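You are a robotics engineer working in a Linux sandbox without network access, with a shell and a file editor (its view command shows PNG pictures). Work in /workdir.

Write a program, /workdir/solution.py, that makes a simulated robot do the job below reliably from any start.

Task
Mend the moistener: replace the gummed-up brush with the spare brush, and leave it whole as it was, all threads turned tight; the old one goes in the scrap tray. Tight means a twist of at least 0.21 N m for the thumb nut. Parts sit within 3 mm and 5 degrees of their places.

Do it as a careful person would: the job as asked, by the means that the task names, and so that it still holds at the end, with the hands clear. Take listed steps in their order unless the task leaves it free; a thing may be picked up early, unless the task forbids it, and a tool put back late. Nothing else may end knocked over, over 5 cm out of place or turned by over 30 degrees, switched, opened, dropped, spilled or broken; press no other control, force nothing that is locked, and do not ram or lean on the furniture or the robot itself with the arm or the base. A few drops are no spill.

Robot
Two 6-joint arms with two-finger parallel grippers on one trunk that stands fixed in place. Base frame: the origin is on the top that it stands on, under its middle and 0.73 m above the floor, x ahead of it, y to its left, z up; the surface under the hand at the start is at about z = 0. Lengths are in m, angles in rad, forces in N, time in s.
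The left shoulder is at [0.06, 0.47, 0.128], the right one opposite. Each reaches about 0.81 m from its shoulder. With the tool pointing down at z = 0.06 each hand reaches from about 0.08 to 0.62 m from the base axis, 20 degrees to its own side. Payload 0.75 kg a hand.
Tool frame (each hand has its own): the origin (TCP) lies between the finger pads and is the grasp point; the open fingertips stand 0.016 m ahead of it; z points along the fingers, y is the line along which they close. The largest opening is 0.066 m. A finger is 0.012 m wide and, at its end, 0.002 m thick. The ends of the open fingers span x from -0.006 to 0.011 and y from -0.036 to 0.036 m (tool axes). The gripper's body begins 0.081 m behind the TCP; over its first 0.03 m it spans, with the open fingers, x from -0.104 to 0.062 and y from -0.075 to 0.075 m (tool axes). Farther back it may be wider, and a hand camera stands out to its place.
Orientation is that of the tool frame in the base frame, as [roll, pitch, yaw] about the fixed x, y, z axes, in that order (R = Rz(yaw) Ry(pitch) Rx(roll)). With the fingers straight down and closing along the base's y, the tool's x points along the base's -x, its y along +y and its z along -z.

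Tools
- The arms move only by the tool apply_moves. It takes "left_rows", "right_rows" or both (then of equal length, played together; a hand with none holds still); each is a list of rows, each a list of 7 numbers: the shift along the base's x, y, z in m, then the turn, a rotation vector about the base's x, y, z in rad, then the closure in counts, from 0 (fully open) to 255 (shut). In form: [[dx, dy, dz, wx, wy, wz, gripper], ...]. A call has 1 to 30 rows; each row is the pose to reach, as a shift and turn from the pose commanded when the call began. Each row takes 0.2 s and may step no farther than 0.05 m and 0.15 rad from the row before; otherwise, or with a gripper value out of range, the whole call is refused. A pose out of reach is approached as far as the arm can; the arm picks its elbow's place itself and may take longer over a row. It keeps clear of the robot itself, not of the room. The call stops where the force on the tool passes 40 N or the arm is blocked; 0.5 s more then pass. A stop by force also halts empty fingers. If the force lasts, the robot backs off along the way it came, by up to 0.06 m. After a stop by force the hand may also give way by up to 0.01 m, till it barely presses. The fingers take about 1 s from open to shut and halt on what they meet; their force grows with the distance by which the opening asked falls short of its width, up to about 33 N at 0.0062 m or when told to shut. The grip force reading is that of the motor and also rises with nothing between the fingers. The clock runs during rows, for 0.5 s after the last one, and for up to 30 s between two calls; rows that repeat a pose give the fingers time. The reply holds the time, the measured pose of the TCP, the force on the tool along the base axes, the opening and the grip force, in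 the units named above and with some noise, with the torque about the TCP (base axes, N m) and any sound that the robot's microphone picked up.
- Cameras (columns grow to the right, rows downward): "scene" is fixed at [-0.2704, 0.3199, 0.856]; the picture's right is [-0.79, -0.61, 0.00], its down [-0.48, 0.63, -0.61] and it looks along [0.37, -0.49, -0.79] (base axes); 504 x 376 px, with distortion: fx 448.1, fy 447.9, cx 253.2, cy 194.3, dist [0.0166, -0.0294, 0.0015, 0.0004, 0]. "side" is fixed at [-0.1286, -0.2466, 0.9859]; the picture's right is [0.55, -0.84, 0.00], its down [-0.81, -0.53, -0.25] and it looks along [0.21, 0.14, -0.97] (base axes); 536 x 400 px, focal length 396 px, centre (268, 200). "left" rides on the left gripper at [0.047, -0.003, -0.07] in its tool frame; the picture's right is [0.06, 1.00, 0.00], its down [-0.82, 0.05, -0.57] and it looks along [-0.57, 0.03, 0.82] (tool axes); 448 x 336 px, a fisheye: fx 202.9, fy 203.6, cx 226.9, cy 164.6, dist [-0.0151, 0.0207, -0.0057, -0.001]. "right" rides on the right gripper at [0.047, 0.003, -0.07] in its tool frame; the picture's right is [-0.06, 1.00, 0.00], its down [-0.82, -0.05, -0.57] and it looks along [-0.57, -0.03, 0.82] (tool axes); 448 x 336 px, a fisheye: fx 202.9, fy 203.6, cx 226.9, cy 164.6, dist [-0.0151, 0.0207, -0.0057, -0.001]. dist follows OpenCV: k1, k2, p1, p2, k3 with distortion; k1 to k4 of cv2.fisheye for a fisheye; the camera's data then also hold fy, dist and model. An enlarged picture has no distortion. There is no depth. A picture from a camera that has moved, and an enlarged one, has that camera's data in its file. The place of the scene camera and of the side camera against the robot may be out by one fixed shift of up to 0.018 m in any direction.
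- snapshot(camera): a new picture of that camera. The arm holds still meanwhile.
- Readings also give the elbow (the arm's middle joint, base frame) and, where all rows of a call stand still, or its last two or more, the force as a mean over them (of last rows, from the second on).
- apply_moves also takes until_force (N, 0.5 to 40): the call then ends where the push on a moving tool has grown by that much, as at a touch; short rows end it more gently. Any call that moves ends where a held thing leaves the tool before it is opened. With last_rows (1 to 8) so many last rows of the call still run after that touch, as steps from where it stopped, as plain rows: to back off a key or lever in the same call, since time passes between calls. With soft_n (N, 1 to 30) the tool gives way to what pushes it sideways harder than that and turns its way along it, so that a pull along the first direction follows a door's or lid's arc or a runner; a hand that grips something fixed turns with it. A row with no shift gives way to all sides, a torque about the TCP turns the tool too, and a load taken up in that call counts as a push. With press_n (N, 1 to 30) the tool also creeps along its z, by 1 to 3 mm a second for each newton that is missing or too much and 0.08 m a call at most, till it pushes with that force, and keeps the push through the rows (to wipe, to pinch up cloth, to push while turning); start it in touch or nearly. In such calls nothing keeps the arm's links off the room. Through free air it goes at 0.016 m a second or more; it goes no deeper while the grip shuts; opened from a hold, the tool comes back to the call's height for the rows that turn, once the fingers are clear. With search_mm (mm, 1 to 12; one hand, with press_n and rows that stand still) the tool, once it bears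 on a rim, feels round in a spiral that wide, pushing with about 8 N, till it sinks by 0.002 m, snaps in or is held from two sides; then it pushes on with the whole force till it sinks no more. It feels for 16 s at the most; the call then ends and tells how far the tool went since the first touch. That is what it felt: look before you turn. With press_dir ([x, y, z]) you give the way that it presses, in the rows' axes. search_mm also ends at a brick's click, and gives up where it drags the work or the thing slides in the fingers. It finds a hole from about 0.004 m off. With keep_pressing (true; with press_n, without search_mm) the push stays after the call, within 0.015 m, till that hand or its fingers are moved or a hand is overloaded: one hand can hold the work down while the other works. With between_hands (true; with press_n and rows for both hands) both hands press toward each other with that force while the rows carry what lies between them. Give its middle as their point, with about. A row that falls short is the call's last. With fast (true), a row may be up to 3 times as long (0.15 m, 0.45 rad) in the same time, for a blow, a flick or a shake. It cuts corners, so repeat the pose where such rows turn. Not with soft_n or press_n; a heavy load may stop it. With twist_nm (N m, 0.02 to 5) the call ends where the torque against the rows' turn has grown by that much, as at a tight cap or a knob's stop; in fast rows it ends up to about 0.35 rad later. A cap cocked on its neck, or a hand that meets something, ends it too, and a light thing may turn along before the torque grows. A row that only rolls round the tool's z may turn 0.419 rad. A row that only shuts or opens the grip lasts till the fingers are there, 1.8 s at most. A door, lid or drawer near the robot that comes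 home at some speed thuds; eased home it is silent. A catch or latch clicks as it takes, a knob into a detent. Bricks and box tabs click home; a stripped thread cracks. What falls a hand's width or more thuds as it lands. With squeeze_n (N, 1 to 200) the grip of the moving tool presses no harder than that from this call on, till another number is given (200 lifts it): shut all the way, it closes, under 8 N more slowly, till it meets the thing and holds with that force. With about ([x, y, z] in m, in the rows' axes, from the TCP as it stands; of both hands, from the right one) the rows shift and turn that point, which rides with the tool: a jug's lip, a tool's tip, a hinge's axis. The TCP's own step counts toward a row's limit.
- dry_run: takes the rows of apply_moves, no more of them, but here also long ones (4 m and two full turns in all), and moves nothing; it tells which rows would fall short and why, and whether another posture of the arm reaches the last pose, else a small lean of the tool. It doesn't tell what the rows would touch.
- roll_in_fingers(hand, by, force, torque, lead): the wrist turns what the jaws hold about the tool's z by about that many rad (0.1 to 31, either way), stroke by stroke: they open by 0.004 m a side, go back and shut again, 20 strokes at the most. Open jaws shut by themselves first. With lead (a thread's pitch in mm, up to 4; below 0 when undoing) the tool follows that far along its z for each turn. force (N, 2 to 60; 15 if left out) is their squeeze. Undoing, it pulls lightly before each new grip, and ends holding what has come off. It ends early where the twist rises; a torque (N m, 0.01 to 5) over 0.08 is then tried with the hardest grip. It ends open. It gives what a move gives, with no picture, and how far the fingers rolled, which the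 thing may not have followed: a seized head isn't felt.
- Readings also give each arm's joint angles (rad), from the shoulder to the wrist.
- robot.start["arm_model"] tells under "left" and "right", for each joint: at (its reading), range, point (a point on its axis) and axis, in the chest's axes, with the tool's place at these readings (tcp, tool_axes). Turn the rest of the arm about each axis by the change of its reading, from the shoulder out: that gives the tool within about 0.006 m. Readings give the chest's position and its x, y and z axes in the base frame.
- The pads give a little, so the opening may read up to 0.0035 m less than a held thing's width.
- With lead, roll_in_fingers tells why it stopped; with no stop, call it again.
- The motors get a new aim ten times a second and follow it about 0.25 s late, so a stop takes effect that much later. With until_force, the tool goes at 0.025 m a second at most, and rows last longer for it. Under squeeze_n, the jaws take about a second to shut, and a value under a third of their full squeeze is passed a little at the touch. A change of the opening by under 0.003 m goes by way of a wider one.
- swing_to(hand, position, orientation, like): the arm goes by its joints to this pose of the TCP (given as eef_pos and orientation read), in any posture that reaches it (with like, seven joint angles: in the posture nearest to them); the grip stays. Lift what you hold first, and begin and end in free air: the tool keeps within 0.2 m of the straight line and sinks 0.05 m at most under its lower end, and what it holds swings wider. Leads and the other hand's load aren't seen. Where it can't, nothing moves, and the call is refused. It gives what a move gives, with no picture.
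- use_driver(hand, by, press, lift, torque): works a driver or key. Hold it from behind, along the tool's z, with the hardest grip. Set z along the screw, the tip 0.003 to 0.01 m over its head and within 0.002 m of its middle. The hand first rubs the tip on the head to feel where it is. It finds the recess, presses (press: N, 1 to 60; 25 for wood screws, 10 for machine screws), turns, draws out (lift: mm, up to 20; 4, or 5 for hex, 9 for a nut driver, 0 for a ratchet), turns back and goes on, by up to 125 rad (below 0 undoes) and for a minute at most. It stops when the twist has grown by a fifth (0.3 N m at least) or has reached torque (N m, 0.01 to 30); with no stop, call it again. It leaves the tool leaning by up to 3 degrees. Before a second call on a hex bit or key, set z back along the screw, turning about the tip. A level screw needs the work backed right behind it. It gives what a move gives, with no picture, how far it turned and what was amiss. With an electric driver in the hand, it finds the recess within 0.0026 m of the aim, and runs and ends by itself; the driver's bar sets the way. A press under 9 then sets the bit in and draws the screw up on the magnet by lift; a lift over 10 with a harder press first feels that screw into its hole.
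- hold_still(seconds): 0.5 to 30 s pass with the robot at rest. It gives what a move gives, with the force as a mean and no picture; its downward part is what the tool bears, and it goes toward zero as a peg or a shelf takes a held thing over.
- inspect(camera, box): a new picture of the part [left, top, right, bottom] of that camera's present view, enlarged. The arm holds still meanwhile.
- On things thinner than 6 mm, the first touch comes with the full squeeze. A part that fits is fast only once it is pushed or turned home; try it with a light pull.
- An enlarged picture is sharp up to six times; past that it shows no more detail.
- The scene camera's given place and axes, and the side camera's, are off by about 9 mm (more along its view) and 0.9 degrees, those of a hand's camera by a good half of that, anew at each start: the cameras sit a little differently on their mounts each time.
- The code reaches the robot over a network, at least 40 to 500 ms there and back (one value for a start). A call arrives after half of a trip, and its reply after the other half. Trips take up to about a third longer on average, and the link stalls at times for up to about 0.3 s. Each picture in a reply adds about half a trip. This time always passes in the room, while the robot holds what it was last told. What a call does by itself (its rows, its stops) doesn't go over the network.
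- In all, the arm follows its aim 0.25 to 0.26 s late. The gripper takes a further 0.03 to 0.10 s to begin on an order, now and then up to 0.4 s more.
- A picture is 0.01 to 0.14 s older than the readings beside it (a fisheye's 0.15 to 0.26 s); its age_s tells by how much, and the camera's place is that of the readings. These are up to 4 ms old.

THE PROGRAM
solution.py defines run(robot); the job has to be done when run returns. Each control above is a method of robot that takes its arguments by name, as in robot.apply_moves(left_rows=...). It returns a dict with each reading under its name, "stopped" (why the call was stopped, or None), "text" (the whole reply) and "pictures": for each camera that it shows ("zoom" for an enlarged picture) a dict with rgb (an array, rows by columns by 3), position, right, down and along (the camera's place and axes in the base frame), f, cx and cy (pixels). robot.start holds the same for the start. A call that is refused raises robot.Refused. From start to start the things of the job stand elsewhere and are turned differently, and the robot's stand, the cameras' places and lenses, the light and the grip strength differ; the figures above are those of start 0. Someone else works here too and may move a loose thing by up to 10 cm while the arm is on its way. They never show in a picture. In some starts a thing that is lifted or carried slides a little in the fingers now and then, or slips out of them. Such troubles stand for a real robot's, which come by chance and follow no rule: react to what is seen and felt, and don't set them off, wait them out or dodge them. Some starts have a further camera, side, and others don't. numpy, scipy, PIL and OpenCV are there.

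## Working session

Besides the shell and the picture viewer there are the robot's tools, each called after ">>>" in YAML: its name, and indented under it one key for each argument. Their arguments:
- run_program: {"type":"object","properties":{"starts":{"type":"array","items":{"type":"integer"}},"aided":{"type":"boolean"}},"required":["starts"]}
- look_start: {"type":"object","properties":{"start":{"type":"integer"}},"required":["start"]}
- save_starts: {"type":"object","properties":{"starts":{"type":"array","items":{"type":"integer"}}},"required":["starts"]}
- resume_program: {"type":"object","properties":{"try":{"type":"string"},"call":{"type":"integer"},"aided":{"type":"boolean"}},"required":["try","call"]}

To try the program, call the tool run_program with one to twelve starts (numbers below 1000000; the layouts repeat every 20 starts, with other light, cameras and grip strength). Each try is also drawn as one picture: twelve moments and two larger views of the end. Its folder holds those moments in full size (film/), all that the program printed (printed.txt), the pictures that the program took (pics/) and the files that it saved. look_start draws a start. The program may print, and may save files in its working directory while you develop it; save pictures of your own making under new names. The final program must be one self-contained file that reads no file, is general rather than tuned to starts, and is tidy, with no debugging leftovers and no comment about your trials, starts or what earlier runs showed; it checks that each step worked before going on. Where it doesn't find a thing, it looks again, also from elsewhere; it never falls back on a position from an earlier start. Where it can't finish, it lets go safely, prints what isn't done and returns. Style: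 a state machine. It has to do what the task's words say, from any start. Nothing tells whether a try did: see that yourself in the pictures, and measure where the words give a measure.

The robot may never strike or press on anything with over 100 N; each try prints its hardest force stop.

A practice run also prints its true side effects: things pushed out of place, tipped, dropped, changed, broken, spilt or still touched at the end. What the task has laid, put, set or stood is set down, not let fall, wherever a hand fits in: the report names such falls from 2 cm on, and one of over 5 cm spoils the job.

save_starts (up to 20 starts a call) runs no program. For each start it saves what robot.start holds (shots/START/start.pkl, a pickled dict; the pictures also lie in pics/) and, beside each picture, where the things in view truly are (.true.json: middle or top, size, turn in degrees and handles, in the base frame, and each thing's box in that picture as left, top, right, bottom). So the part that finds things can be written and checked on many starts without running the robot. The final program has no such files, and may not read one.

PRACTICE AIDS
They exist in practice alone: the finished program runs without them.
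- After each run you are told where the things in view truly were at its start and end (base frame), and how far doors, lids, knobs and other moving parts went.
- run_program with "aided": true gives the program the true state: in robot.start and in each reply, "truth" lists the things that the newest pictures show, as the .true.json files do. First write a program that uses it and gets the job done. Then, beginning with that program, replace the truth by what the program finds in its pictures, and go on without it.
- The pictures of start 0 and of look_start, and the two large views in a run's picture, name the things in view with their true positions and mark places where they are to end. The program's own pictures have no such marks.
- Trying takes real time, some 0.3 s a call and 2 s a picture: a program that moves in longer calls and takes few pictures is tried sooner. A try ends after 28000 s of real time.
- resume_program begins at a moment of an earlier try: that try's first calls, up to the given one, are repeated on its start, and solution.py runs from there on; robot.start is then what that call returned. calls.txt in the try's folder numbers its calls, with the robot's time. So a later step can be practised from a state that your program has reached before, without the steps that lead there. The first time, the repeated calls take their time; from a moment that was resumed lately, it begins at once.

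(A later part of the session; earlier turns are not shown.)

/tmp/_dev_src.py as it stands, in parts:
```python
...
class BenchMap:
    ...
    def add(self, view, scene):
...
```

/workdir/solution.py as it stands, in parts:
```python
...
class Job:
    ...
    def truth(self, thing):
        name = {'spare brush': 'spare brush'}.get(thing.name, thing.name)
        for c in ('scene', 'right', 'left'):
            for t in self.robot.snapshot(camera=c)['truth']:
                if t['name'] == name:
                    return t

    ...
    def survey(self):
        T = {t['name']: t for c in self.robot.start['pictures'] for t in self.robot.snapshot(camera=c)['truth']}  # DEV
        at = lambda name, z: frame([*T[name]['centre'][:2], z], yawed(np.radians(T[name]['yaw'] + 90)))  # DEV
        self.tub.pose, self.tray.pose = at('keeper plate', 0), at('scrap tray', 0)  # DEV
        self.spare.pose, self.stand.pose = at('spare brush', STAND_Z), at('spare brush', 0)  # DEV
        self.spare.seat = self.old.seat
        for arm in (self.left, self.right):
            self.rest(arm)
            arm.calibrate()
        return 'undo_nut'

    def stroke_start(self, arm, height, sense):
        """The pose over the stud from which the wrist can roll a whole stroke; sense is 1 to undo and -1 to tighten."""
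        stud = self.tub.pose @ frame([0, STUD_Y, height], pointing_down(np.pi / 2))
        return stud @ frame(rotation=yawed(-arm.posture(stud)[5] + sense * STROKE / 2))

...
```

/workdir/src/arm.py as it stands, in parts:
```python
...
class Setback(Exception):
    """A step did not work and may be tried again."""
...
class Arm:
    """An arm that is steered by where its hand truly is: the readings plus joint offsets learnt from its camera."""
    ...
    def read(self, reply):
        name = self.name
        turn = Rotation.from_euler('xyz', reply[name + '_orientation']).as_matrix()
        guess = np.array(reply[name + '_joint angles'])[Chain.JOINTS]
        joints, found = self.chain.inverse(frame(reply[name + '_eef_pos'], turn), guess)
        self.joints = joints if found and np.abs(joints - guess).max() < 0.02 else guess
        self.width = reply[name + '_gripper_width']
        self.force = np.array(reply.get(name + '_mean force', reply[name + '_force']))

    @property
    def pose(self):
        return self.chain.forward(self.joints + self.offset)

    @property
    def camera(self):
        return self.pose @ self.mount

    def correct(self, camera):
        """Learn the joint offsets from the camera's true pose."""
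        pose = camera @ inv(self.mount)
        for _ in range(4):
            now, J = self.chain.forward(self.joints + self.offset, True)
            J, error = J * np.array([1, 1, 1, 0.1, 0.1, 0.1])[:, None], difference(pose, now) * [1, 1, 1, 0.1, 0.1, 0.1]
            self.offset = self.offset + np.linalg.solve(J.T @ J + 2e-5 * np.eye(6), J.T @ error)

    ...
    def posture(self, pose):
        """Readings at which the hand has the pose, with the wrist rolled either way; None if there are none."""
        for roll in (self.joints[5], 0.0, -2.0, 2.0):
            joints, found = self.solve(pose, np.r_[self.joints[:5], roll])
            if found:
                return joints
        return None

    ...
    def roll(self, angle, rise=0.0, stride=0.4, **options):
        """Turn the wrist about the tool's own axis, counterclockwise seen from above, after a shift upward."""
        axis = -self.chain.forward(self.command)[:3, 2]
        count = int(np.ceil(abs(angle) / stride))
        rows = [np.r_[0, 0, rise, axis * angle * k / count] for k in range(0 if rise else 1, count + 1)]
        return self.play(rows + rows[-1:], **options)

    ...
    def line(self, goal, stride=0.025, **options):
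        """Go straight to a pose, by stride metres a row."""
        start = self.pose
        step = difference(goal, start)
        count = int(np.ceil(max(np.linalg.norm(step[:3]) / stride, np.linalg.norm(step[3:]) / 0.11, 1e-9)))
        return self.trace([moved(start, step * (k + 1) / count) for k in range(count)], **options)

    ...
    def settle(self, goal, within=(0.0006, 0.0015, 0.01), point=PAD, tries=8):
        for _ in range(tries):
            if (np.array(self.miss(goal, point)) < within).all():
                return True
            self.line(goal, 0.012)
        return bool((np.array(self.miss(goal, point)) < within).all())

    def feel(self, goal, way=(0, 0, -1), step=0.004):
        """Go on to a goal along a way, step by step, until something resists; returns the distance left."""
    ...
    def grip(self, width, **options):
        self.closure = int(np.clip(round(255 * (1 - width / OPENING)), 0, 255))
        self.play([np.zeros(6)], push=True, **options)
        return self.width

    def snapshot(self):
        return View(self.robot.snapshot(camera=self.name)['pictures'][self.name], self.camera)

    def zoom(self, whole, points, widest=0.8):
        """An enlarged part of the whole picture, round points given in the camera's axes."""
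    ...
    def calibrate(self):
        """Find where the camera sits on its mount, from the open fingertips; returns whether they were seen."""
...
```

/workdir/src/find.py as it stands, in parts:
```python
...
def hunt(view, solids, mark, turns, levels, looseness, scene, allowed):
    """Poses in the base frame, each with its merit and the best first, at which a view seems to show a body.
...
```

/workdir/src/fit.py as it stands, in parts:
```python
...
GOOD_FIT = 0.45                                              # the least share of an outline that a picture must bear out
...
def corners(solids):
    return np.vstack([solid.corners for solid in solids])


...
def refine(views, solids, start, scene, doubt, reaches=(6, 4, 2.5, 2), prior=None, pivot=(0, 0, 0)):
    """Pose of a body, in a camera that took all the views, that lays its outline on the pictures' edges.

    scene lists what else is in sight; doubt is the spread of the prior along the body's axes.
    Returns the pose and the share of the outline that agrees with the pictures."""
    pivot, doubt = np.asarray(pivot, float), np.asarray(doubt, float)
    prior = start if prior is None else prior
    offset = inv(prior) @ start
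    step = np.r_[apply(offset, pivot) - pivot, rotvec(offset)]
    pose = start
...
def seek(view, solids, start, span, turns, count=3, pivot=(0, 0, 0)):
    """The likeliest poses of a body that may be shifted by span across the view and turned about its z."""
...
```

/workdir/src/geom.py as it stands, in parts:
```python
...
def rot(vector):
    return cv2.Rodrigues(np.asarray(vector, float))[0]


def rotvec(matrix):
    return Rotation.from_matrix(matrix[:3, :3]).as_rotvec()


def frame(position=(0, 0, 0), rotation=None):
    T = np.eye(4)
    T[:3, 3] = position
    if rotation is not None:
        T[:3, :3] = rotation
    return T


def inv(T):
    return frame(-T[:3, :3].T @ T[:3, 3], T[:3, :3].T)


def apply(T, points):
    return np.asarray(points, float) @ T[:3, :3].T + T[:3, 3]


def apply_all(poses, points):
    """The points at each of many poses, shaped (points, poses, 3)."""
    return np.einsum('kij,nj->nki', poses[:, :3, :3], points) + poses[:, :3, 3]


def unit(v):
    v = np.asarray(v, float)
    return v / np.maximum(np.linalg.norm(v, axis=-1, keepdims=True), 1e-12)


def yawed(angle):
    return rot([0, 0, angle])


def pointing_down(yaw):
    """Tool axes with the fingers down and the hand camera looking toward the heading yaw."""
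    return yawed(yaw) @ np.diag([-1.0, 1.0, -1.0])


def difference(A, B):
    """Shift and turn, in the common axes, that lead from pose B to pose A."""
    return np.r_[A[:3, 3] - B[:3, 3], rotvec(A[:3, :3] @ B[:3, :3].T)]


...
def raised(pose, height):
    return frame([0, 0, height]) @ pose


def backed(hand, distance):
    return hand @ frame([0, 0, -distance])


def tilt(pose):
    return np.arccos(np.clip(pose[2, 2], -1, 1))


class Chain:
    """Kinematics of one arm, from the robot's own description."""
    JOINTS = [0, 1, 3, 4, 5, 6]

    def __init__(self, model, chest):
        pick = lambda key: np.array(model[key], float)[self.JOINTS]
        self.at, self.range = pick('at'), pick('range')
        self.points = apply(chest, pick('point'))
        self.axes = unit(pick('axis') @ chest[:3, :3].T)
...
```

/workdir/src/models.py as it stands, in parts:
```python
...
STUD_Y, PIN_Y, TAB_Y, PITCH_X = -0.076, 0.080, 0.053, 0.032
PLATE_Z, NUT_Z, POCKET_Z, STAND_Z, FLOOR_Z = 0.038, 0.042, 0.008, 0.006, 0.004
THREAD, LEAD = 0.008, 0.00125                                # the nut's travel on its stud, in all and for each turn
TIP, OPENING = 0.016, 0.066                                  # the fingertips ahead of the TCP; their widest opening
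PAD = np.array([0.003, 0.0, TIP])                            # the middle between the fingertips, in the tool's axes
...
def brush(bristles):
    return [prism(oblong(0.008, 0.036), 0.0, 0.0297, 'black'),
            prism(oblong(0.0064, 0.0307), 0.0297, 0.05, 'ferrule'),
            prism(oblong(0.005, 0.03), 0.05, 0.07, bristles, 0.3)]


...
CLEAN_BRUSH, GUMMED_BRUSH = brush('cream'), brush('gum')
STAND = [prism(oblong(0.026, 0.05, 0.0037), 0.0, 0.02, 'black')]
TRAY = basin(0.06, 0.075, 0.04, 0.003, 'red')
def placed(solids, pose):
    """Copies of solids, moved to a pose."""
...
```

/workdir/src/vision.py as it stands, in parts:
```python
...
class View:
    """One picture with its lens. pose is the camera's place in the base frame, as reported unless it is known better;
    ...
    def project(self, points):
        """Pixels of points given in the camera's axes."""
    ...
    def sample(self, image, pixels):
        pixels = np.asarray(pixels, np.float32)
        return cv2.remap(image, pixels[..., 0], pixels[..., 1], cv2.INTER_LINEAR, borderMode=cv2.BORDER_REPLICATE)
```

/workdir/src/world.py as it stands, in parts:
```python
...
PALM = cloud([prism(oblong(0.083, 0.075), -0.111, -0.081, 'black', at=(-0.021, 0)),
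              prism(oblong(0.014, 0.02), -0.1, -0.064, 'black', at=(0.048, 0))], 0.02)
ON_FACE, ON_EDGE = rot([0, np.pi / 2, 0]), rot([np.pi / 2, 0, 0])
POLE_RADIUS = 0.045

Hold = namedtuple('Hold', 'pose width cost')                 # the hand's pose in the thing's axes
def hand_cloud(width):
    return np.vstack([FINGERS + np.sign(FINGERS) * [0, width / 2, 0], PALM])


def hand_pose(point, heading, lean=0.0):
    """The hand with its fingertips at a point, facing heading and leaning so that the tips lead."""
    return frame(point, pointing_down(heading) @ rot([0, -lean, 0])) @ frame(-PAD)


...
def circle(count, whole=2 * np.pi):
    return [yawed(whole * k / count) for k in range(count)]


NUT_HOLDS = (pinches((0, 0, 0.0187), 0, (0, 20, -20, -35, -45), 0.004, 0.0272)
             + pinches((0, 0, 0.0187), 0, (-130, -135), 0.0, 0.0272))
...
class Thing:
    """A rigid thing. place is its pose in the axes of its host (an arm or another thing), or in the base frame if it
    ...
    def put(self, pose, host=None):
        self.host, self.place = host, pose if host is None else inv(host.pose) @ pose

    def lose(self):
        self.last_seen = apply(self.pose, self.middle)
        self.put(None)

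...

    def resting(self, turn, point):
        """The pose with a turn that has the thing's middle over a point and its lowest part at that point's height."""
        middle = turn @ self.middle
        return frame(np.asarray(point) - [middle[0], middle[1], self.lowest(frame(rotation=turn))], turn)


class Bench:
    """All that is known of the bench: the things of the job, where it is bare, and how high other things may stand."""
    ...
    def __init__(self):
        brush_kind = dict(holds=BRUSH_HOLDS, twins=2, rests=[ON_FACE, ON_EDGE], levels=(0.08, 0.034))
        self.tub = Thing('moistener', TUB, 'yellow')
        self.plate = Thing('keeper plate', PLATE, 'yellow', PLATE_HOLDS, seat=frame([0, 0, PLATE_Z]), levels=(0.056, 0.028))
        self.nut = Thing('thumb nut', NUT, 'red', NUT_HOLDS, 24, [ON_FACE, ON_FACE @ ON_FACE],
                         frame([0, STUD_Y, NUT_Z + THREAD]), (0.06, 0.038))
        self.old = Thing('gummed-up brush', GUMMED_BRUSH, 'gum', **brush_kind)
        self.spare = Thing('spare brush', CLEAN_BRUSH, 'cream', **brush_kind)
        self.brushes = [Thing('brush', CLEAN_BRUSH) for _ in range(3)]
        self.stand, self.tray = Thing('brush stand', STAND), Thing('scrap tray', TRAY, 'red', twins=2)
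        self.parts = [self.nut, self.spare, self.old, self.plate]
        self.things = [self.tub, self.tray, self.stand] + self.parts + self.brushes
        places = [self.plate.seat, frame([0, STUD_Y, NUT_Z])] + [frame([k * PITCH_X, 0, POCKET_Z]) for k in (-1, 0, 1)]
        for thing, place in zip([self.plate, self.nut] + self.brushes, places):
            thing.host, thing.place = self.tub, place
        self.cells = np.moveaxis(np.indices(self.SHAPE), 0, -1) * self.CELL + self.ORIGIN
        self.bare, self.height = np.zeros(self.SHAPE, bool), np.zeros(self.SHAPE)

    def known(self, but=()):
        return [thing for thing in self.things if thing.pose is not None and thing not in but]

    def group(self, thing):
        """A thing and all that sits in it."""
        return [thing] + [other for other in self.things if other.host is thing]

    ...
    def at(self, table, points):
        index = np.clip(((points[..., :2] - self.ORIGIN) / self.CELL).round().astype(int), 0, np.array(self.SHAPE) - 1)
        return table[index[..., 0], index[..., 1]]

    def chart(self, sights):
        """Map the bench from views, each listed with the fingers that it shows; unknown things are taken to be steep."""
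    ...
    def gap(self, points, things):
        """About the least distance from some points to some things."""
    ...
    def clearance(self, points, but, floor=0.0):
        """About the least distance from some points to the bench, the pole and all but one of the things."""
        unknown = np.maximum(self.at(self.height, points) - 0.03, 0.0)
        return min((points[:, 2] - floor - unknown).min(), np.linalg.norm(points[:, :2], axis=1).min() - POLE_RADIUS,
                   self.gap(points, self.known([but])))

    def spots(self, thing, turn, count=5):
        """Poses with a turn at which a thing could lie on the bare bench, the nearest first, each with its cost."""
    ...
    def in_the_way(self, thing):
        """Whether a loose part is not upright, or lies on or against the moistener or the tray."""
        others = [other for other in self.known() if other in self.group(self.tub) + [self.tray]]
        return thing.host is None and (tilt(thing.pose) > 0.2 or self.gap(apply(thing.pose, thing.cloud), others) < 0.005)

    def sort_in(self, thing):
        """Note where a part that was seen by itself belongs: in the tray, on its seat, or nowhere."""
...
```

```bash
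cd /workdir && python3 - <<'E'
s=open('src/world.py').read()
s=s.replace("""        self.stand, self.tray = Thing('brush stand', STAND), Thing('scrap tray', TRAY, 'red', twins=2)
""","""        self.stand, self.tray = Thing('brush stand', STAND, 'cream', twins=2), Thing('scrap tray', TRAY, 'red', twins=2)
""")
s=s.replace("""            thing.host, thing.place = self.tub, place
        self.cells""","""            thing.host, thing.place = self.tub, place
        self.spare.host, self.spare.place = self.stand, frame([0, 0, STAND_Z])
        self.cells""")
s=s.replace("""    def lose(self):
""","""    @property
    def root(self):
        \"\"\"The thing that this one sits in, or else itself.\"\"\"
        return self.host if isinstance(self.host, Thing) else self

    def lose(self):
""")
s=s.replace("""    def resting(self, turn, point):""","""    def turns(self, tips):
        \"\"\"All headings after each of some tips, less those that look alike.\"\"\"
        twins, turns = np.array(self.twins)[:, :3, :3], np.zeros((0, 3, 3))
        for turn in (yaw @ tip for tip in tips for yaw in circle(24)):
            if not (np.abs(turns[:, None] - turn @ twins).max((2, 3)) < 0.01).any():
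                turns = np.concatenate([turns, [turn]])
        return turns

    def resting(self, turn, point):""")
s=s.replace("POLE_RADIUS = 0.045\n","ASKEW = [rot(angle * np.array(axis)) for angle in (0.45, -0.45, 1.15, -1.15) for axis in ((1, 0, 0), (0, 1, 0))]\nPOLE_RADIUS = 0.045\n")
s=s.replace("""        others = [other for other in self.known() if other in self.group(self.tub) + [self.tray]]
        return thing.host is None and (tilt(thing.pose) > 0.2 or self.gap(apply(thing.pose, thing.cloud), others) < 0.005)
""","""        return thing.host is None and (tilt(thing.pose) > 0.2 or self.gap(apply(thing.pose, thing.cloud), [self.tub, self.tray]) < 0.005
                                       or thing.lowest(thing.pose) > 0.025)
""")
open('src/world.py','w').write(s)
s=open('src/geom.py').read()
s=s.replace('''class Chain:''','''def heading_of(pose):
    return np.arctan2(pose[1, 0], pose[0, 0])


class Chain:''')
open('src/geom.py','w').write(s)
E
cat > src/job.py <<'E'

# ---------------------------------------------------------------- looking and moving

class Worker:
    """Both arms and the cameras, with the skills of looking, reaching, taking and laying down."""
    LOOKOUTS = [(0.22, 0.08), (0.22, 0.25), (0.24, 0.42)]      # for the left hand; mirrored for the right one

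    def __init__(self, robot):
        self.robot, self.bench = robot, Bench()
        self.arms = [Arm(robot, 'left'), Arm(robot, 'right')]
        self.resting = []
        self.failures = Counter()                              # of each thing, arm and hold

    def held(self):
        return next((thing for thing in self.bench.parts if thing.host in self.arms), None)

    def shape(self, things, origin):
        return [solid for thing in things for solid in placed(thing.solids, inv(origin) @ thing.pose)]

    def measure(self, arm, things, guess, doubt, span=0.0, slides=(0.0,), detail=0.0):
        """The motion that takes some things from where they are thought to be to where the arm's camera sees them, or
        None. doubt is given in the frame guess, which rides with them; detail is a radius round it to enlarge."""
        solids, prior, whole = self.shape(things, guess), inv(arm.camera) @ guess, arm.snapshot()
        scene = [arm.fingers()] + self.bench.scene(arm.camera, things)
        starts = [backed(prior, -slide) for slide in slides] + (seek(whole, solids, prior, span, (-0.06, 0, 0.06)) if span else [])
        rough = [refine([whole], solids, start, scene, doubt, (8, 6, 4, 3) if span else (5, 3)) for start in starts]
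        best = max(rough, key=lambda fit: fit[1])[0]
        parts = [corners(solids)] + ([detail * np.vstack([np.eye(3), -np.eye(3)])] if detail else [])
        views = [whole] + [arm.zoom(whole, apply(best, points)) for points in parts]
        tries = [(best, best)] if span else [(fit[0], start) for fit, start in zip(rough, starts)]
        pose, agreement = max((refine(views, solids, pose, scene, doubt, (4, 3, 2), start) for pose, start in tries),
                              key=lambda fit: fit[1] - 10 * np.linalg.norm(fit[0][:3, 3] - prior[:3, 3]))
        trace('saw', things[0].name, agreement, (inv(prior) @ pose)[:3, 3] * 1000, rotvec(inv(prior) @ pose) * 1000)  # DEV
        record(self, arm, things, views, solids, prior, pose, scene, doubt, span, agreement)  # DEV
        return arm.camera @ pose @ inv(guess) if agreement > GOOD_FIT else None

    def sight_moistener(self, arm, point, doubt=0.01, span=0.0, detail=0.0):
        """Set the arm's idea of where its hand is by the moistener, which is fixed to the bench; returns whether seen."""
        tub = self.bench.tub
        change = self.measure(arm, self.bench.group(tub), frame(point, tub.pose[:3, :3]),
                              [doubt] * 3 + [0.1 if span else 3 * doubt] * 3, span, detail=detail)
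        if change is not None:
            arm.correct(inv(change) @ arm.camera)
        return change is not None

    def sight(self, arm, thing, span=0.0):
        """Look at a thing that no hand holds, together with what it sits in. If it is not there, it is lost."""
        root, middle = thing.root, apply(thing.pose, thing.middle)
        if root is self.bench.tub:
            if not self.sight_moistener(arm, middle, span=span):
                raise Setback('the moistener does not look as it should')
            return
        leeway = 0.02 if tilt(root.pose) < 0.1 else 0.05
        change = self.measure(arm, self.bench.group(root), frame(middle), [0.01] * 3 + [leeway, leeway, 0.1], span)
        if change is None:
            root.lose()
            raise Setback(f'the {root.name} is not where it was')
        root.put(change @ root.pose)

    def sight_held(self, thing):
        """See how a thing sits in the fingers now."""
        arm = thing.host
        change = self.measure(arm, [thing], backed(arm.pose @ frame(PAD), 0.006), [0.002, 0.001, 0.003, 0.012, 0.03, 0.015],
                              slides=(0.0, 0.004, 0.008))
        if change is not None:
            thing.put(change @ thing.pose, arm)

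    def strain(self, arm, hand):
        """How ill a pose suits an arm: near the end of a joint's range, near the pole, or far over on the other side."""
        joints = arm.posture(hand)
        if joints is None:
            return np.inf
        room = np.minimum(joints - arm.chain.range[:, 0], arm.chain.range[:, 1] - joints)
        pole = np.linalg.norm(apply(hand, PALM)[:, :2], axis=1).min()
        return (np.maximum([0.1, 0.1, 0.65, 1.4, 0.15, 0.5] - room, 0) @ [5, 5, 4, 2, 3, 2] + 3 * max(0.6 - joints[4], 0)
                + 0.02 * abs(joints[5]) + 30 * max(0.075 - pole, 0) + 2 * max(-arm.side * hand[1, 3] - 0.1, 0))

    def heights(self, arm, hands):
        """How high the hand must be at each of some poses for it and its load to pass over everything."""
        load = [thing for thing in self.bench.parts if thing.host is arm]
        points = np.vstack([hand_cloud(arm.width)] + [apply(thing.place, thing.cloud) for thing in load])
        relief = ndimage.maximum_filter(self.bench.relief(load), 5)
        points, hands = apply_all(np.array(hands), points), np.array(hands)
        return hands[:, 2, 3] + (self.bench.at(relief, points) - points[..., 2]).max(0) + (0.018 if load else 0.035)

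    def fly(self, arm, goal):
        """Go to a pose, no higher than it takes to pass over everything on the way."""
        route = arm.route(goal)
        heights = ndimage.maximum_filter1d(self.heights(arm, route), 5)
        route = [raised(hand, max(height - hand[2, 3], 0)) for hand, height in zip(route, heights)]
        for leg in ([route[0]], route[1:], [goal]):
            if leg[-1] is route[-1] or abs(leg[0][2, 3] - arm.pose[2, 3]) > 0.008:
                if (arm.trace(leg) if len(leg) > 1 else arm.line(leg[0], 0.015))['stopped']:
                    raise Setback(f'the {arm.name} hand met something on its way')
        if np.linalg.norm(arm.miss(goal)[:2]) > 0.03:
            raise Setback(f'the {arm.name} hand fell short of its goal')

    def rest(self, arm):
        if arm not in self.resting:
            self.fly(arm, hand_pose([0.24, arm.side * 0.36, 0.22], -arm.side * 0.6))
            self.resting.append(arm)

    def cross(self, arm, goal):
        """Send one hand to a pose, with the other one out of its way."""
        self.resting = [other for other in self.resting if other is not arm]
        for other in self.arms:
            if other is not arm:
                self.rest(other)
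        self.fly(arm, goal)

    def usable_arms(self):
        return [self.held().host] if self.held() else self.arms

    def hover(self, point, height, heading=0.0, arms=None):
        """Bring a hand about a height over a point, facing along or against heading if that suits; returns its arm."""
        options = []
        for arm in arms or self.usable_arms():
            toward = np.array([0.22, arm.side * 0.15]) - point[:2]
            choices = [(turn, shift) for turn in np.arange(8) * np.pi / 4 for shift in (0.0, 0.05, 0.1)]
            hands = [hand_pose([*(point[:2] + shift * unit(toward)), point[2] + height], heading + turn) for turn, shift in choices]
            for (turn, shift), hand, least in zip(choices, hands, self.heights(arm, hands)):
                rise = max(least - hand[2, 3], 0)
                options.append((0.4 * abs(np.sin(turn)) + 8 * shift + 5 * rise + self.strain(arm, raised(hand, rise)), arm, raised(hand, rise)))
        _, arm, hand = min(options, key=lambda option: option[0])
        self.cross(arm, hand)
        if not self.held():
            arm.grip(OPENING)
        return arm

    def lookouts(self, arm):
        """Sights of the arm's half of the bench."""
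        for x, y in self.LOOKOUTS:
            self.cross(arm, hand_pose([x, arm.side * y, 0.2], -arm.side * np.pi / 2))
            yield arm.snapshot(), [arm.fingers()]

    def fixed_sights(self):
        for camera in ('scene', 'side'):
            if camera in self.robot.start['pictures']:
                yield View(self.robot.snapshot(camera=camera)['pictures'][camera]), []

    def sights_for(self, thing):
        """Sights in which to seek a thing: from over where it last was, by the fixed cameras, then from all round."""
        for heading in (0.0, np.pi / 2) if thing.last_seen is not None else ():
            arm = self.hover(np.r_[thing.last_seen[:2], 0.0], 0.19, heading)
            yield arm.snapshot(), [arm.fingers()]
        for arm in () if self.held() else self.arms:
            self.rest(arm)
        yield from self.fixed_sights()
        for arm in self.usable_arms():
            yield from self.lookouts(arm)

    def candidates(self, thing, solids, sight, allowed, looseness=0.03):
        """Poses at which a sight seems to show a thing, each with its merit and its looseness, the best first."""
        view, fingers = sight
        scene = fingers + self.bench.scene(view.pose)
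        ways = [(thing.rests[:1], (0.0,), looseness)]
        if thing in self.bench.parts:
            ways = [(thing.rests, (0.0, 0.04), looseness), (ASKEW, (0.0, 0.02, 0.04), 0.16)]
        found = [(pose, merit - 0.6 * loose, loose) for tips, levels, loose in ways
                 for pose, merit in hunt(view, solids, thing.mark, thing.turns(tips), levels, loose, scene, allowed)]
        return sorted(found, key=lambda item: -item[1])

    def opening(self, thing, pose, hold):
        """The widest fitting opening with which the hand can come to a hold on a thing at a pose, or None."""
        lowest = thing.lowest(pose)
        for spare in (0.018, 0.012, 0.007):
            width = min(hold.width + spare, OPENING)
            points = np.vstack([apply(backed(pose @ hold.pose, back), hand_cloud(width)) for back in (0.0, 0.02, 0.05)])
            if self.bench.clearance(points, thing, lowest if lowest < 0.012 else 0.0) > 0.001:
                return width
        return None

    def upright_first(self, hold, places):
        """Those of some places, each a pose and a cost, at which a hold keeps the hand steep, at a cost for its lean."""
        leans = [np.pi - tilt(pose @ hold.pose) for pose, _ in places]
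        return sorted(((pose, cost + 0.5 * (lean + lean ** 2)) for (pose, cost), lean in zip(places, leans) if lean < 1.0),
                      key=lambda place: place[1])

    def easiest(self, arm, thing, hold, places, bound=np.inf):
        """Of some places, the one at which an arm has a hold most easily, and the cost; None if it passes bound."""
        best = None
        for pose, cost in self.upright_first(hold, places):
            if cost < bound and self.opening(thing, pose, hold):
                hand = pose @ hold.pose
                cost += self.strain(arm, hand)
                cost += self.strain(arm, raised(hand, 0.08)) if cost < bound else 0.0
                if cost < bound:
                    best, bound = pose, cost
        return best, bound

    def choose(self, thing, places):
        """The arm, the hold and the place with which a thing is moved most easily."""
        if thing.host in self.arms:
            arm = thing.host
            hold = Hold(inv(thing.place), arm.width, 0.0)
            place = self.easiest(arm, thing, hold, places)[0]
            if place is None:
                self.let_down(thing)
                raise Setback(f'the {thing.name} cannot be laid down as it is held')
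            return arm, hold, place
        starts, best, bound = [(thing.pose @ twin, 0.0) for twin in thing.twins], None, np.inf
        for index, hold in enumerate(thing.holds):
            ends = self.upright_first(hold, places)
            for arm in self.arms if ends else ():
                cost = hold.cost + 0.5 * self.failures[thing.name, arm.name, index]
                start, start_cost = self.easiest(arm, thing, hold, starts, bound - cost - ends[0][1])
                if start is not None:
                    place, place_cost = self.easiest(arm, thing, hold, places, bound - cost - start_cost)
                    if place is not None:
                        best, bound = (arm, index, start, place), cost + start_cost + place_cost
        if best is None:
            raise Setback(f'no hand can move the {thing.name} from where it lies')
        arm, index, start, place = best
        trace('chose', thing.name, arm.name, index, bound, place[:3, 3], heading_of(place), tilt(place))  # DEV
        thing.put(start, thing.host)
        self.attempt = thing.name, arm.name, index
        return arm, thing.holds[index], place

    def take(self, arm, thing, hold):
        """Grasp a thing, unless it is held already, and lift it clear."""
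        if thing.host is arm:
            return
        self.failures[self.attempt] += 1
        hand = lambda back: backed(thing.pose @ hold.pose, back)
        self.cross(arm, hand(0.075))
        arm.grip(self.opening(thing, thing.pose, hold))
        self.sight(arm, thing, 0.025)
        arm.line(hand(0.04), 0.012)
        self.sight(arm, thing)
        arm.settle(hand(0.036), (0.001, 0.004, 0.015), tries=4)
        if arm.feel(hand(0.0), hand(0.0)[:3, 2]) > 0.003 or abs(arm.grip(0.0, squeeze_n=200) - hold.width) > 0.004:
            arm.grip(self.opening(thing, thing.pose, hold) or hold.width + 0.007)
            arm.line(hand(0.05), 0.012)
            if thing.root is not self.bench.tub:
                thing.root.lose()
            raise Setback(f'the fingers missed the {thing.name}')
        pad = frame(PAD)
        miss = inv(arm.pose @ pad) @ hand(0.0) @ pad
        thing.host, thing.place = arm, pad @ frame(miss[:3, 3] * [1, 0, 1], rot(rotvec(miss) * [0, 1, 0])) @ inv(hold.pose @ pad)
        arm.least_width = 0.7 * hold.width
        trace('took', thing.name, arm.width, miss[:3, 3] * 1000, rotvec(miss) * 1000)  # DEV
        if not self.lift(thing):
            self.let_go(thing)
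            thing.lose()
            raise Setback(f'the {thing.name} does not come free')
        self.failures[self.attempt] -= 1

    def lift(self, thing):
        """Draw a held thing straight up until it is clear of everything; returns whether it came."""
        arm = thing.host
        start = arm.pose
        if arm.feel(raised(start, 0.012), (0, 0, 1), 0.006) > 0.006:
            return False
        height = max(self.heights(arm, [start])[0] - start[2, 3], 0.025)
        for level in sorted({0.025, height}):
            arm.line(raised(start, level), 0.008)
        self.sight_held(thing)
        return True

    def let_go(self, thing):
        arm, pose = thing.host, thing.pose
        width = self.opening(thing, pose, Hold(inv(thing.place), arm.width, 0.0)) or min(arm.width + 0.007, OPENING)
        thing.put(pose)
        arm.least_width = 0.0
        arm.grip(width)
        arm.line(backed(arm.pose, 0.045), 0.012)

    def let_down(self, thing):
        """Lower a held thing on whatever lies below it, and leave it there."""
        thing.host.feel(raised(thing.host.pose, -thing.lowest(thing.pose) - 0.02))
        self.let_go(thing)
        thing.lose()

    def set_down(self, thing, place):
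        arm = thing.host
        self.cross(arm, raised(place, 0.022) @ inv(thing.place))
        self.sight_held(thing)
        left = arm.feel(raised(place, -0.02) @ inv(thing.place)) - 0.02
        trace('set down', left * 1000)  # DEV
        self.let_go(thing)
        if left > 0.012:
            thing.lose()


# ---------------------------------------------------------------- the job

class Job(Worker):
    """The state machine. Each state is a method that returns the name of the next one."""
    STROKE = np.radians(300)
    NUDGES = 0.0012 * np.array([[0, 0], [0, 0], [1, 0], [-1, 0], [0, 1], [0, -1], [1.5, 1.5], [-1.5, -1.5], [1.5, -1.5], [-1.5, 1.5]])
    TRIES = 8

    def __init__(self, robot):
        super().__init__(robot)
        self.subject, self.sights, self.tight = None, [], False
        self.visits = Counter()

    def run(self, state='survey'):
        while state:
            checkpoint(self, state)  # DEV
            try:
                state = getattr(self, state)()
            except Dropped:
                print(f'The {self.held().name} slipped from the fingers.')
                self.held().lose()
                state = 'plan'
            except (Setback, self.robot.Refused) as reason:
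                print(f'Setback in {state}: {reason}.')
                state = 'plan'

    def left_to_do(self):
        bench = self.bench
        steps = [(bench.old.host is bench.tray, 'the gummed-up brush is not in the scrap tray'),
                 (bench.spare.host is bench.tub, 'the spare brush is not in the moistener'),
                 (bench.plate.host is bench.tub, 'the keeper plate is not on'), (self.tight, 'the thumb nut is not tight')]
        return [words for done, words in steps if not done]

    def next_step(self):
        bench, held = self.bench, self.held()
        tub, nut, plate, old, spare = bench.tub, bench.nut, bench.plate, bench.old, bench.spare
        if not self.sights:
            return 'survey', None
        if tub.pose is not None and old.seat is None:
            return 'sweep', None
        for thing in [tub, bench.tray] + bench.parts:
            if thing.pose is None:
                return 'search', thing.root
        if held:
            return 'scrap' if held is old else 'park', held
        for thing in (nut, spare, plate):
            if bench.in_the_way(thing):
                return 'park', thing
        if old.host is not bench.tray or spare.host is not tub:
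            if nut.host is tub:
                return 'undo_nut', nut
            if plate.host is tub:
                return 'park', plate
            return ('seat', spare) if old.host is bench.tray else ('scrap', old)
        for thing in (plate, nut):
            if thing.host is not tub:
                return 'seat', thing
        return ('finish', None) if self.tight else ('tighten', nut)

    def plan(self):
        """Choose the next step from how things stand, unless it has been tried too often."""
        step = state, self.subject = self.next_step()
        self.visits[step] += 1
        return state if self.visits[step] <= self.TRIES else 'finish'

    def survey(self):
        for arm in self.arms:
            self.rest(arm)
            arm.grip(OPENING)
            if not arm.calibrate() and not any(arm.calibrate() for _ in self.lookouts(arm)):
                raise Setback(f'the {arm.name} camera does not show the fingertips')
            self.rest(arm)
        self.sights = list(self.fixed_sights())
        self.bench.chart(self.sights)
        return 'plan'

    def search(self):
        bench, thing, tried = self.bench, self.subject, []
        solids = thing.solids + [solid for other in bench.group(thing)[1:] for solid in placed(other.solids, other.place)]
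        reachable = lambda place: -0.05 < place[0] < 0.55 and abs(place[1]) < 0.62
        for sight in self.sights_for(thing):
            for rough, merit, _ in self.candidates(thing, solids, sight, reachable)[:4]:
                middle = apply(rough, thing.middle)
                trace('candidate', thing.name, merit, middle, heading_of(rough), tilt(rough))  # DEV
                if merit > 0.2 and all(np.linalg.norm(middle - other) > 0.05 for other in tried):
                    tried.append(middle)
                    if self.confirm(thing, solids, rough):
                        return 'plan'
        if thing is bench.stand and thing.last_seen is not None:
            bench.spare.put(None)
        raise Setback(f'the {thing.name} is not to be seen')

    def confirm(self, thing, solids, rough):
        """Look closely where a thing seems to be, and take it as found if it is there."""
        bench, middle = self.bench, apply(rough, thing.middle)
        arm = self.hover(middle, 0.11, heading_of(rough))
        whole, fingers = arm.snapshot(), [arm.fingers()]
        near = lambda place: np.linalg.norm(place[:2] - middle[:2]) < 0.12
        looseness = 0.08 if thing is bench.tub else 0.03
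        found = self.candidates(thing, solids, (whole, fingers), near, looseness)[:4]
        if not found:
            return False
        views = [whole, arm.zoom(whole, apply(inv(arm.camera) @ found[0][0], 1.2 * corners(solids) - 0.2 * thing.middle))]
        if thing in bench.parts:
            found += self.candidates(thing, solids, (views[1], fingers), near)[:4]
        scene, fits = fingers + bench.scene(arm.camera), []
        for pose, merit, loose in found:
            pose, agreement = refine(views, solids, inv(arm.camera) @ pose, scene, [0.01] * 3 + [loose, loose, 0.1], (4, 3, 2),
                                     pivot=thing.middle)
            fits.append((agreement + 0.5 * (merit - 0.6 * loose), agreement, arm.camera @ pose))
        _, agreement, pose = max(fits, key=lambda fit: fit[0])
        trace('confirm', thing.name, agreement, apply(pose, thing.middle), heading_of(pose), tilt(pose), [(round(f[0], 2), round(tilt(f[2]), 2)) for f in fits])  # DEV
        record(self, arm, [thing], views, solids, inv(arm.camera) @ rough, inv(arm.camera) @ pose, scene, None, -1, agreement)  # DEV
        if agreement < GOOD_FIT:
            return False
        thing.put(pose)
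        if thing is bench.tub:
            self.anchor(arm, heading_of(rough), views[1])
        elif thing in bench.parts:
            bench.sort_in(thing)
        elif thing.last_seen is None:
            self.sights.append((whole, fingers))
        if thing.last_seen is None:
            bench.chart(self.sights)
        return True

    def anchor(self, arm, heading, view):
        """Level the moistener's pose, by which the arms are set from now on, and tell its darkest brush."""
        bench, seen = self.bench, self.bench.tub.pose
        tops = apply_all(np.array([inv(arm.camera) @ brush.pose for brush in bench.brushes]),
                         np.linspace([0, -0.025, 0.069], [0, 0.025, 0.069], 15))
        self.gummed = bench.brushes[np.median(view.sample(view.log, view.project(tops)).mean(-1), 0).argmin()]
        self.gummed.solids = GUMMED_BRUSH
        level = frame(rotation=yawed(heading))
        bench.tub.put(frame([*(arm.pose[:3, 3] + apply(level, -apply(inv(seen), arm.pose[:3, 3])))[:2], 0.0]) @ level)
        arm.correct(bench.tub.pose @ inv(seen) @ arm.camera)

    def sweep(self):
        """Set both arms by the moistener, and map the bench from their cameras."""
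        bench, sights = self.bench, []
        middle = apply(bench.tub.pose, bench.tub.middle)
        for arm in sorted(self.arms, key=lambda arm: arm in self.resting):
            self.hover(middle, 0.11, heading_of(bench.tub.pose), [arm])
            self.sight(arm, bench.tub, 0.035)
            sights += [(arm.snapshot(), [arm.fingers()]), *self.lookouts(arm)]
        bench.old.put(self.gummed.pose, bench.tub)
        bench.old.seat = bench.spare.seat = self.gummed.place
        self.gummed.put(None)
        self.sights = sights
        bench.chart(sights)
        return 'plan'

    def park(self):
        """Lay a part on the bare bench: upright and facing as on its seat if the hand can, else on its side."""
        thing, places = self.subject, []
        for rest, rest_cost in zip(thing.rests[:2], (0.0, 4.0)):
            for yaw in circle(8):
                turn = self.bench.tub.pose[:3, :3] @ yaw @ rest
                places += [(pose, cost + rest_cost + 0.15 * abs(heading_of(yaw))) for pose, cost in self.bench.spots(thing, turn)]
        arm, hold, place = self.choose(thing, places)
        self.take(arm, thing, hold)
        self.set_down(thing, place)
        if tilt(place) > 0.1 and thing.pose is not None:
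            thing.lose()
        return 'plan'

    def scrap(self):
        old, tray = self.bench.old, self.bench.tray
        places = [(tray.pose @ old.resting(yaw @ rest, (0, 0, FLOOR_Z)), 0.2 * abs(yaw[1, 0]) + 0.3 * tilt(rest))
                  for rest in old.rests + [rest.T for rest in old.rests[1:]] for yaw in circle(4)]
        arm, hold, place = self.choose(old, places)
        place = inv(tray.pose) @ place
        self.take(arm, old, hold)
        self.cross(arm, raised(tray.pose @ place, 0.055) @ inv(old.place))
        self.sight(arm, tray, 0.025)
        self.set_down(old, tray.pose @ place)
        if old.pose is not None:
            self.bench.sort_in(old)
        return 'plan'

    def seat(self):
        """Fetch a part and fit it into the moistener, having first looked at its seat with the empty hand."""
        thing, tub = self.subject, self.bench.tub
        arm, hold, place = self.choose(thing, [(tub.pose @ thing.seat @ twin, 0.0) for twin in thing.twins])
        self.cross(arm, raised(place, 0.055) @ hold.pose)
        arm.grip(OPENING)
        if not self.sight_moistener(arm, place[:3, 3], span=0.025):
            raise Setback('the moistener does not look as it should')
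        self.take(arm, thing, hold)
        self.cross(arm, raised(place, thing.levels[0]) @ inv(thing.place))
        if not any(self.insert(thing, frame([*nudge, 0]) @ place) for nudge in self.NUDGES):
            self.failures[self.attempt] += 1
            raise Setback(f'the {thing.name} does not go in')
        self.let_go(thing)
        thing.put(place)
        self.review(arm, thing)
        return 'plan'

    def insert(self, thing, place):
        """Lower a held part on its seat, looking again on the way. If it catches, draw it back and return False."""
        arm = thing.host
        hand = lambda level: raised(place, level) @ inv(thing.place)
        for level in thing.levels:
            if arm.feel(hand(level)) > 0.004:
                break
            self.sight_moistener(arm, place[:3, 3], 0.003, detail=0.015 if thing is self.bench.nut else 0.0)
            self.sight_held(thing)
            arm.settle(hand(level - 0.002), (0.0007, 0.003, 0.012), thing.place[:3, 3], 4)
        else:
            arm.feel(hand(-0.008))
        self.sight_held(thing)
        trace('inserted', difference(thing.pose, place) * 1000)  # DEV
        if thing.pose[2, 3] < place[2, 3] + 0.0065:
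            return True
        arm.line(raised(arm.pose, 0.012), 0.004)
        arm.line(hand(thing.levels[0] + 0.004), 0.008)
        return False

    def review(self, arm, thing):
        """See whether a part that has been let go sits on its seat."""
        middle = apply(thing.pose, thing.middle)
        self.sight_moistener(arm, middle, 0.003)
        change = self.measure(arm, [thing], frame(middle), [0.003] * 3 + [0.03] * 3)
        if change is None:
            return thing.lose()
        thing.put(change @ thing.pose)
        self.bench.sort_in(thing)

    def stroke_start(self, arm, height, sense):
        """The pose over the stud from which the wrist can roll a whole stroke; sense is 1 to undo and -1 to tighten."""
        hand = frame(apply(self.bench.tub.pose, [0, STUD_Y, height]), pointing_down(0.0))
        joints = arm.posture(hand)
        if joints is None:
            raise Setback(f'the stud is out of reach of the {arm.name} hand')
        return hand @ frame(rotation=yawed(sense * self.STROKE / 2 - joints[5]))

    def come_to_nut(self, sense):
        """Bring the hand that suits best over the thumb nut, ready for a stroke; returns its arm."""
        top = apply(self.bench.nut.pose, [0, 0, 0.02])
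        arm = min(self.arms, key=lambda arm: self.strain(arm, hand_pose(top, 0.0)) - arm.side * top[1])
        self.cross(arm, self.stroke_start(arm, 0.13, sense))
        arm.grip(0.045)
        self.sight(arm, self.bench.nut, 0.025)
        arm.line(self.stroke_start(arm, 0.105, sense), 0.012)
        self.sight_moistener(arm, top, 0.005, detail=0.02)
        return arm

    def stroke(self, arm, sense, squeeze, **options):
        """Take the nut anew, turn it by a stroke and note how far it has gone; returns whether the stroke was stopped."""
        nut = self.bench.nut
        if arm.width < 0.035:
            arm.grip(0.04)
            arm.roll(arm.joints[5] - sense * self.STROKE / 2)
        arm.settle(self.stroke_start(arm, nut.place[2, 3] + 0.032, sense), (0.001, 0.0015, 0.015), tries=4)
        width, before = arm.grip(0.0, squeeze_n=squeeze), arm.joints[5]
        if abs(width - NUT_HOLDS[0].width) > 0.0035:
            self.leave_nut(arm)
            nut.lose()
            raise Setback('the fingers missed the thumb nut')
        stopped = arm.roll(sense * self.STROKE, push=True, **options)['stopped']
        nut.place[2, 3] = np.clip(nut.place[2, 3] + LEAD * (before - arm.joints[5]) / (2 * np.pi), NUT_Z, NUT_Z + THREAD)
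        trace('stroke', before - arm.joints[5], width, nut.place[2, 3] * 1000, stopped or '')  # DEV
        return bool(stopped)

    def leave_nut(self, arm):
        arm.grip(0.045)
        arm.line(raised(arm.pose, 0.035), 0.012)

    def undo_nut(self):
        nut, tub = self.bench.nut, self.bench.tub
        self.tight = False
        arm = self.come_to_nut(1)
        for _ in range(14):
            if self.stroke(arm, 1, 200):
                break
            if nut.place[2, 3] >= NUT_Z + THREAD:
                place = nut.place
                nut.host, nut.place = arm, frame([0, 0, arm.pose[2, 3] - place[2, 3]], pointing_down(0.0))
                arm.least_width = 0.7 * arm.width
                if self.lift(nut):
                    return 'plan'
                nut.host, nut.place, arm.least_width = tub, place, 0.0
        self.leave_nut(arm)
        raise Setback('the thumb nut does not come off')

    def tighten(self):
        """Run the nut down with a light grip until it bears, then twist it home with the hardest one."""
        nut = self.bench.nut
        arm = self.come_to_nut(-1)
        bears = any(self.stroke(arm, -1, 10, rise=-0.002, twist_nm=0.12) for _ in range(11))
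        twisted = False
        if bears and nut.place[2, 3] < NUT_Z + 0.003:
            arm.grip(0.04)
            arm.roll(arm.joints[5] + 0.5)
            arm.settle(frame(apply(nut.pose, [0, 0, 0.031]), arm.pose[:3, :3]), (0.001, 0.0015, 0.015), tries=3)
            arm.grip(0.0, squeeze_n=200)
            reply = arm.roll(-0.8, stride=0.03, push=True, twist_nm=0.32)
            twisted = 'torque' in (reply['stopped'] or '')
            trace('twist', reply['stopped'], reply[arm.name + '_moment'], arm.width)  # DEV
        self.leave_nut(arm)
        change = self.measure(arm, [nut], frame(apply(nut.pose, nut.middle)), [0.001, 0.001, 0.004] + [0.01] * 3, slides=(0.0, 0.006))
        if change is not None:
            nut.place[2, 3] = np.clip((change @ nut.pose)[2, 3], NUT_Z, NUT_Z + THREAD)
        self.tight = twisted and nut.place[2, 3] < NUT_Z + 0.004
        if not self.tight and (not bears or self.visits['tighten', nut] % 3 == 0):
            return 'undo_nut'
        return 'plan'

    def finish(self):
        """Leave nothing in the hands, take them out of the way and tell what is not done."""
        steps = [lambda: self.let_down(self.held())] if self.held() else []
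        for step in steps + [lambda arm=arm: self.rest(arm) for arm in self.arms]:
            try:
                step()
            except (Setback, Dropped, self.robot.Refused) as reason:
                print(f'Setback in finish: {reason}.')
        print('Not done: ' + '; '.join(self.left_to_do()) + '.' if self.left_to_do() else 'The moistener is mended.')


def run(robot):
    return dev_run(robot)  # DEV
    Job(robot).run()
E
cat > src/devlog.py <<'E'

import pickle, time, os
np.set_printoptions(precision=4, suppress=True, linewidth=220)
DEV = dict(f=None, t0=time.time(), robot=None)
INJECT = {}
class Logged:
    def __init__(s, robot):
        s._r = robot; s.start = robot.start; s.Refused = robot.Refused; s.n = 0
        s._f = open('log.pkl', 'wb'); s.note('start', {}, robot.start); s.truth = {}
    def note(s, name, k, r):
        r = dict(r)
        if s.n and r.get('pictures'):
            r['pictures'] = {c: {a: b for a, b in p.items() if a != 'rgb'} for c, p in r['pictures'].items()}
        pickle.dump((name, k, r), s._f); s._f.flush()
    def __getattr__(s, name):
        def call(**k):
            r = getattr(s._r, name)(**k); s.n += 1; s.note(name, k, r)
            if name == 'snapshot': s.truth = {t['name']: t for t in r.get('truth') or []}
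            return r
        return call
def fmt(x):
    if isinstance(x, np.ndarray): return str(x.round(1 if np.abs(x).max() > 1 else 3))
    if isinstance(x, float): return '%.3g' % x
    return str(x)
def trace(*a):
    if DEV['f'] is None: DEV['f'] = open('trace.txt', 'w')
    print(DEV['robot'].n if DEV['robot'] else '', ' '.join(fmt(x) for x in a), file=DEV['f'], flush=True)
def record(job, arm, things, views, solids, prior, pose, scene, doubt, span, agreement):
    t = job.robot.truth.get(things[0].name)
    if t and span == -1: trace('     truth', t.get('centre'), t.get('yaw'), t.get('tilt'))
    pack = lambda solids: [(s.corners.astype(np.float32), s.material, s.trust) for s in solids]
    with open('meas.pkl', 'ab') as f:
        pickle.dump(dict(n=job.robot.n, state=DEV.get('state'), arm=arm.name, camera=arm.camera, things=[t.name for t in things], held=things[0].host is arm, nviews=len(views),
                         solids=pack(solids), prior=prior, pose=pose, scene=[(pack(s), p) for s, p in scene], doubt=doubt, span=span, agreement=agreement), f)
def freeze(x, memo):
    if isinstance(x, Logged): return ('@robot',)
    if isinstance(x, Hold): return ('@hold', list(x))
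    if isinstance(x, Counter): return ('@counter', [(freeze(k, memo), v) for k, v in x.items()])
    if type(x).__name__ in globals() and hasattr(x, '__dict__') and isinstance(globals()[type(x).__name__], type) and type(x).__module__ == Logged.__module__:
        if id(x) in memo: return ('@ref', id(x))
        memo.add(id(x))
        return ('@obj', type(x).__name__, id(x), {k: freeze(v, memo) for k, v in x.__dict__.items() if k not in ('log', 'sights', 'holds')})
    if isinstance(x, dict): return {k: freeze(v, memo) for k, v in x.items() if k != 'pictures'}
    if isinstance(x, list): return [freeze(v, memo) for v in x]
    if isinstance(x, tuple): return ('@tuple', [freeze(v, memo) for v in x])
    return x
def thaw(x, robot, memo):
    if isinstance(x, tuple):
        if x[0] == '@robot': return robot
        if x[0] == '@hold': return Hold(*x[1])
        if x[0] == '@counter': return Counter({thaw(k, robot, memo): v for k, v in x[1]})
        if x[0] == '@ref': return memo[x[1]]
        if x[0] == '@tuple': return tuple(thaw(v, robot, memo) for v in x[1])
        o = memo[x[2]] = object.__new__(globals()[x[1]])
        o.__dict__.update({k: thaw(v, robot, memo) for k, v in x[3].items()}); return o
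    if isinstance(x, dict): return {k: thaw(v, robot, memo) for k, v in x.items()}
    if isinstance(x, list): return [thaw(v, robot, memo) for v in x]
    return x
def checkpoint(job, state):
    if state == 'plan': return
    DEV['state'] = state
    name = state + ('_' + job.subject.name.split()[-1 if job.subject.name[:2] not in ('sp', 'gu') else 0] if job.subject else '')
    pickle.dump((job.robot.n, state, freeze(job, set())), open('cp_%04d_%s.pkl' % (job.robot.n, name), 'wb'))
    trace('==', name, 'real %d' % (time.time() - DEV['t0']), 'cpu %d' % time.process_time())
def restore(path, robot):
    n, state, things = pickle.load(open(path, 'rb'))
    job, fresh = thaw(things, robot, {}), Bench()
    for a, b in zip(job.bench.things, fresh.things): a.holds, a.levels, a.rests = b.holds, b.levels, b.rests
    job.sights = [None]
    return n, state, job
def dev_run(robot):
    robot = DEV['robot'] = Logged(robot)
    if RESUME:
        robot.n, state, job = restore(RESUME, robot)
        robot.start = dict(robot.start, pictures={'scene': None, 'side': None})
    else:
        job, state = Job(robot), 'survey'
    dev_hook(job)
    job.run(state)
    print('calls', robot.n, 'real %d' % (time.time() - DEV['t0']), {(k[0], k[1].name if k[1] else ''): v for k, v in job.visits.items() if v > 1})
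def dev_hook(job): pass
RESUME = None
E
cat > mk.sh <<'E'
#!/bin/bash
cd /workdir; cat src/geom.py src/vision.py src/fit.py src/models.py src/find.py src/world.py src/arm.py src/job.py src/devlog.py "$@" > solution.py; python3 -m py_compile solution.py; python3 -m pyflakes solution.py 2>/dev/null; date
E
./mk.sh; time python3 -c "import solution; b=solution.Bench(); print(len(solution.FINGERS),len(solution.PALM),[len(t.cloud) for t in b.things],[len(t.turns(t.rests)) for t in b.parts],[len(t.turns(solution.ASKEW)) for t in b.parts])"
```

```text
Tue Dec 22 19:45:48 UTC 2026
194 96 [1022, 418, 128, 132, 160, 160, 460, 160, 160, 160] [26, 60, 60, 24] [48, 96, 96, 192]
real	0m0.573s
user	0m0.578s
sys	0m0.072s
```

```bash
cd /workdir && python3 - <<'E'
s=open('src/job.py').read()
s=s.replace("        self.failures = Counter()                              # of each thing, arm and hold\n","        self.uses = Counter()                                  # of each thing, arm and hold\n")
s=s.replace("cost = hold.cost + 0.5 * self.failures[thing.name, arm.name, index]","cost = hold.cost + 0.4 * max(self.uses[thing.name, arm.name, index] - 1, 0)")
s=s.replace("        self.attempt = thing.name, arm.name, index\n","        self.uses[thing.name, arm.name, index] += 1\n")
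s=s.replace("        self.failures[self.attempt] += 1\n        hand = lambda back","        hand = lambda back")
s=s.replace("        self.failures[self.attempt] -= 1\n","")
s=s.replace("            self.failures[self.attempt] += 1\n","")
a=s.index("        for leg in ([route[0]]"); b=s.index("        if np.linalg.norm(arm.miss(goal)[:2]) > 0.03")
s=s[:a]+'''        stopped = route[0][2, 3] > arm.pose[2, 3] + 0.008 and arm.line(route[0], 0.015)['stopped']
        stopped = stopped or arm.trace(route[1:])['stopped']
        if stopped or (arm.miss(goal)[1] > 0.008 and arm.line(goal, 0.015)['stopped']):
            raise Setback(f'the {arm.name} hand met something on its way')
'''+s[b:]
s=s.replace("self.subject, self.sights, self.tight = None, [], False","self.subject, self.gummed, self.sights, self.tight = None, None, [], False")
open('src/job.py','w').write(s)
E
./mk.sh
```

```text
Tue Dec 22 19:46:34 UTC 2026
```

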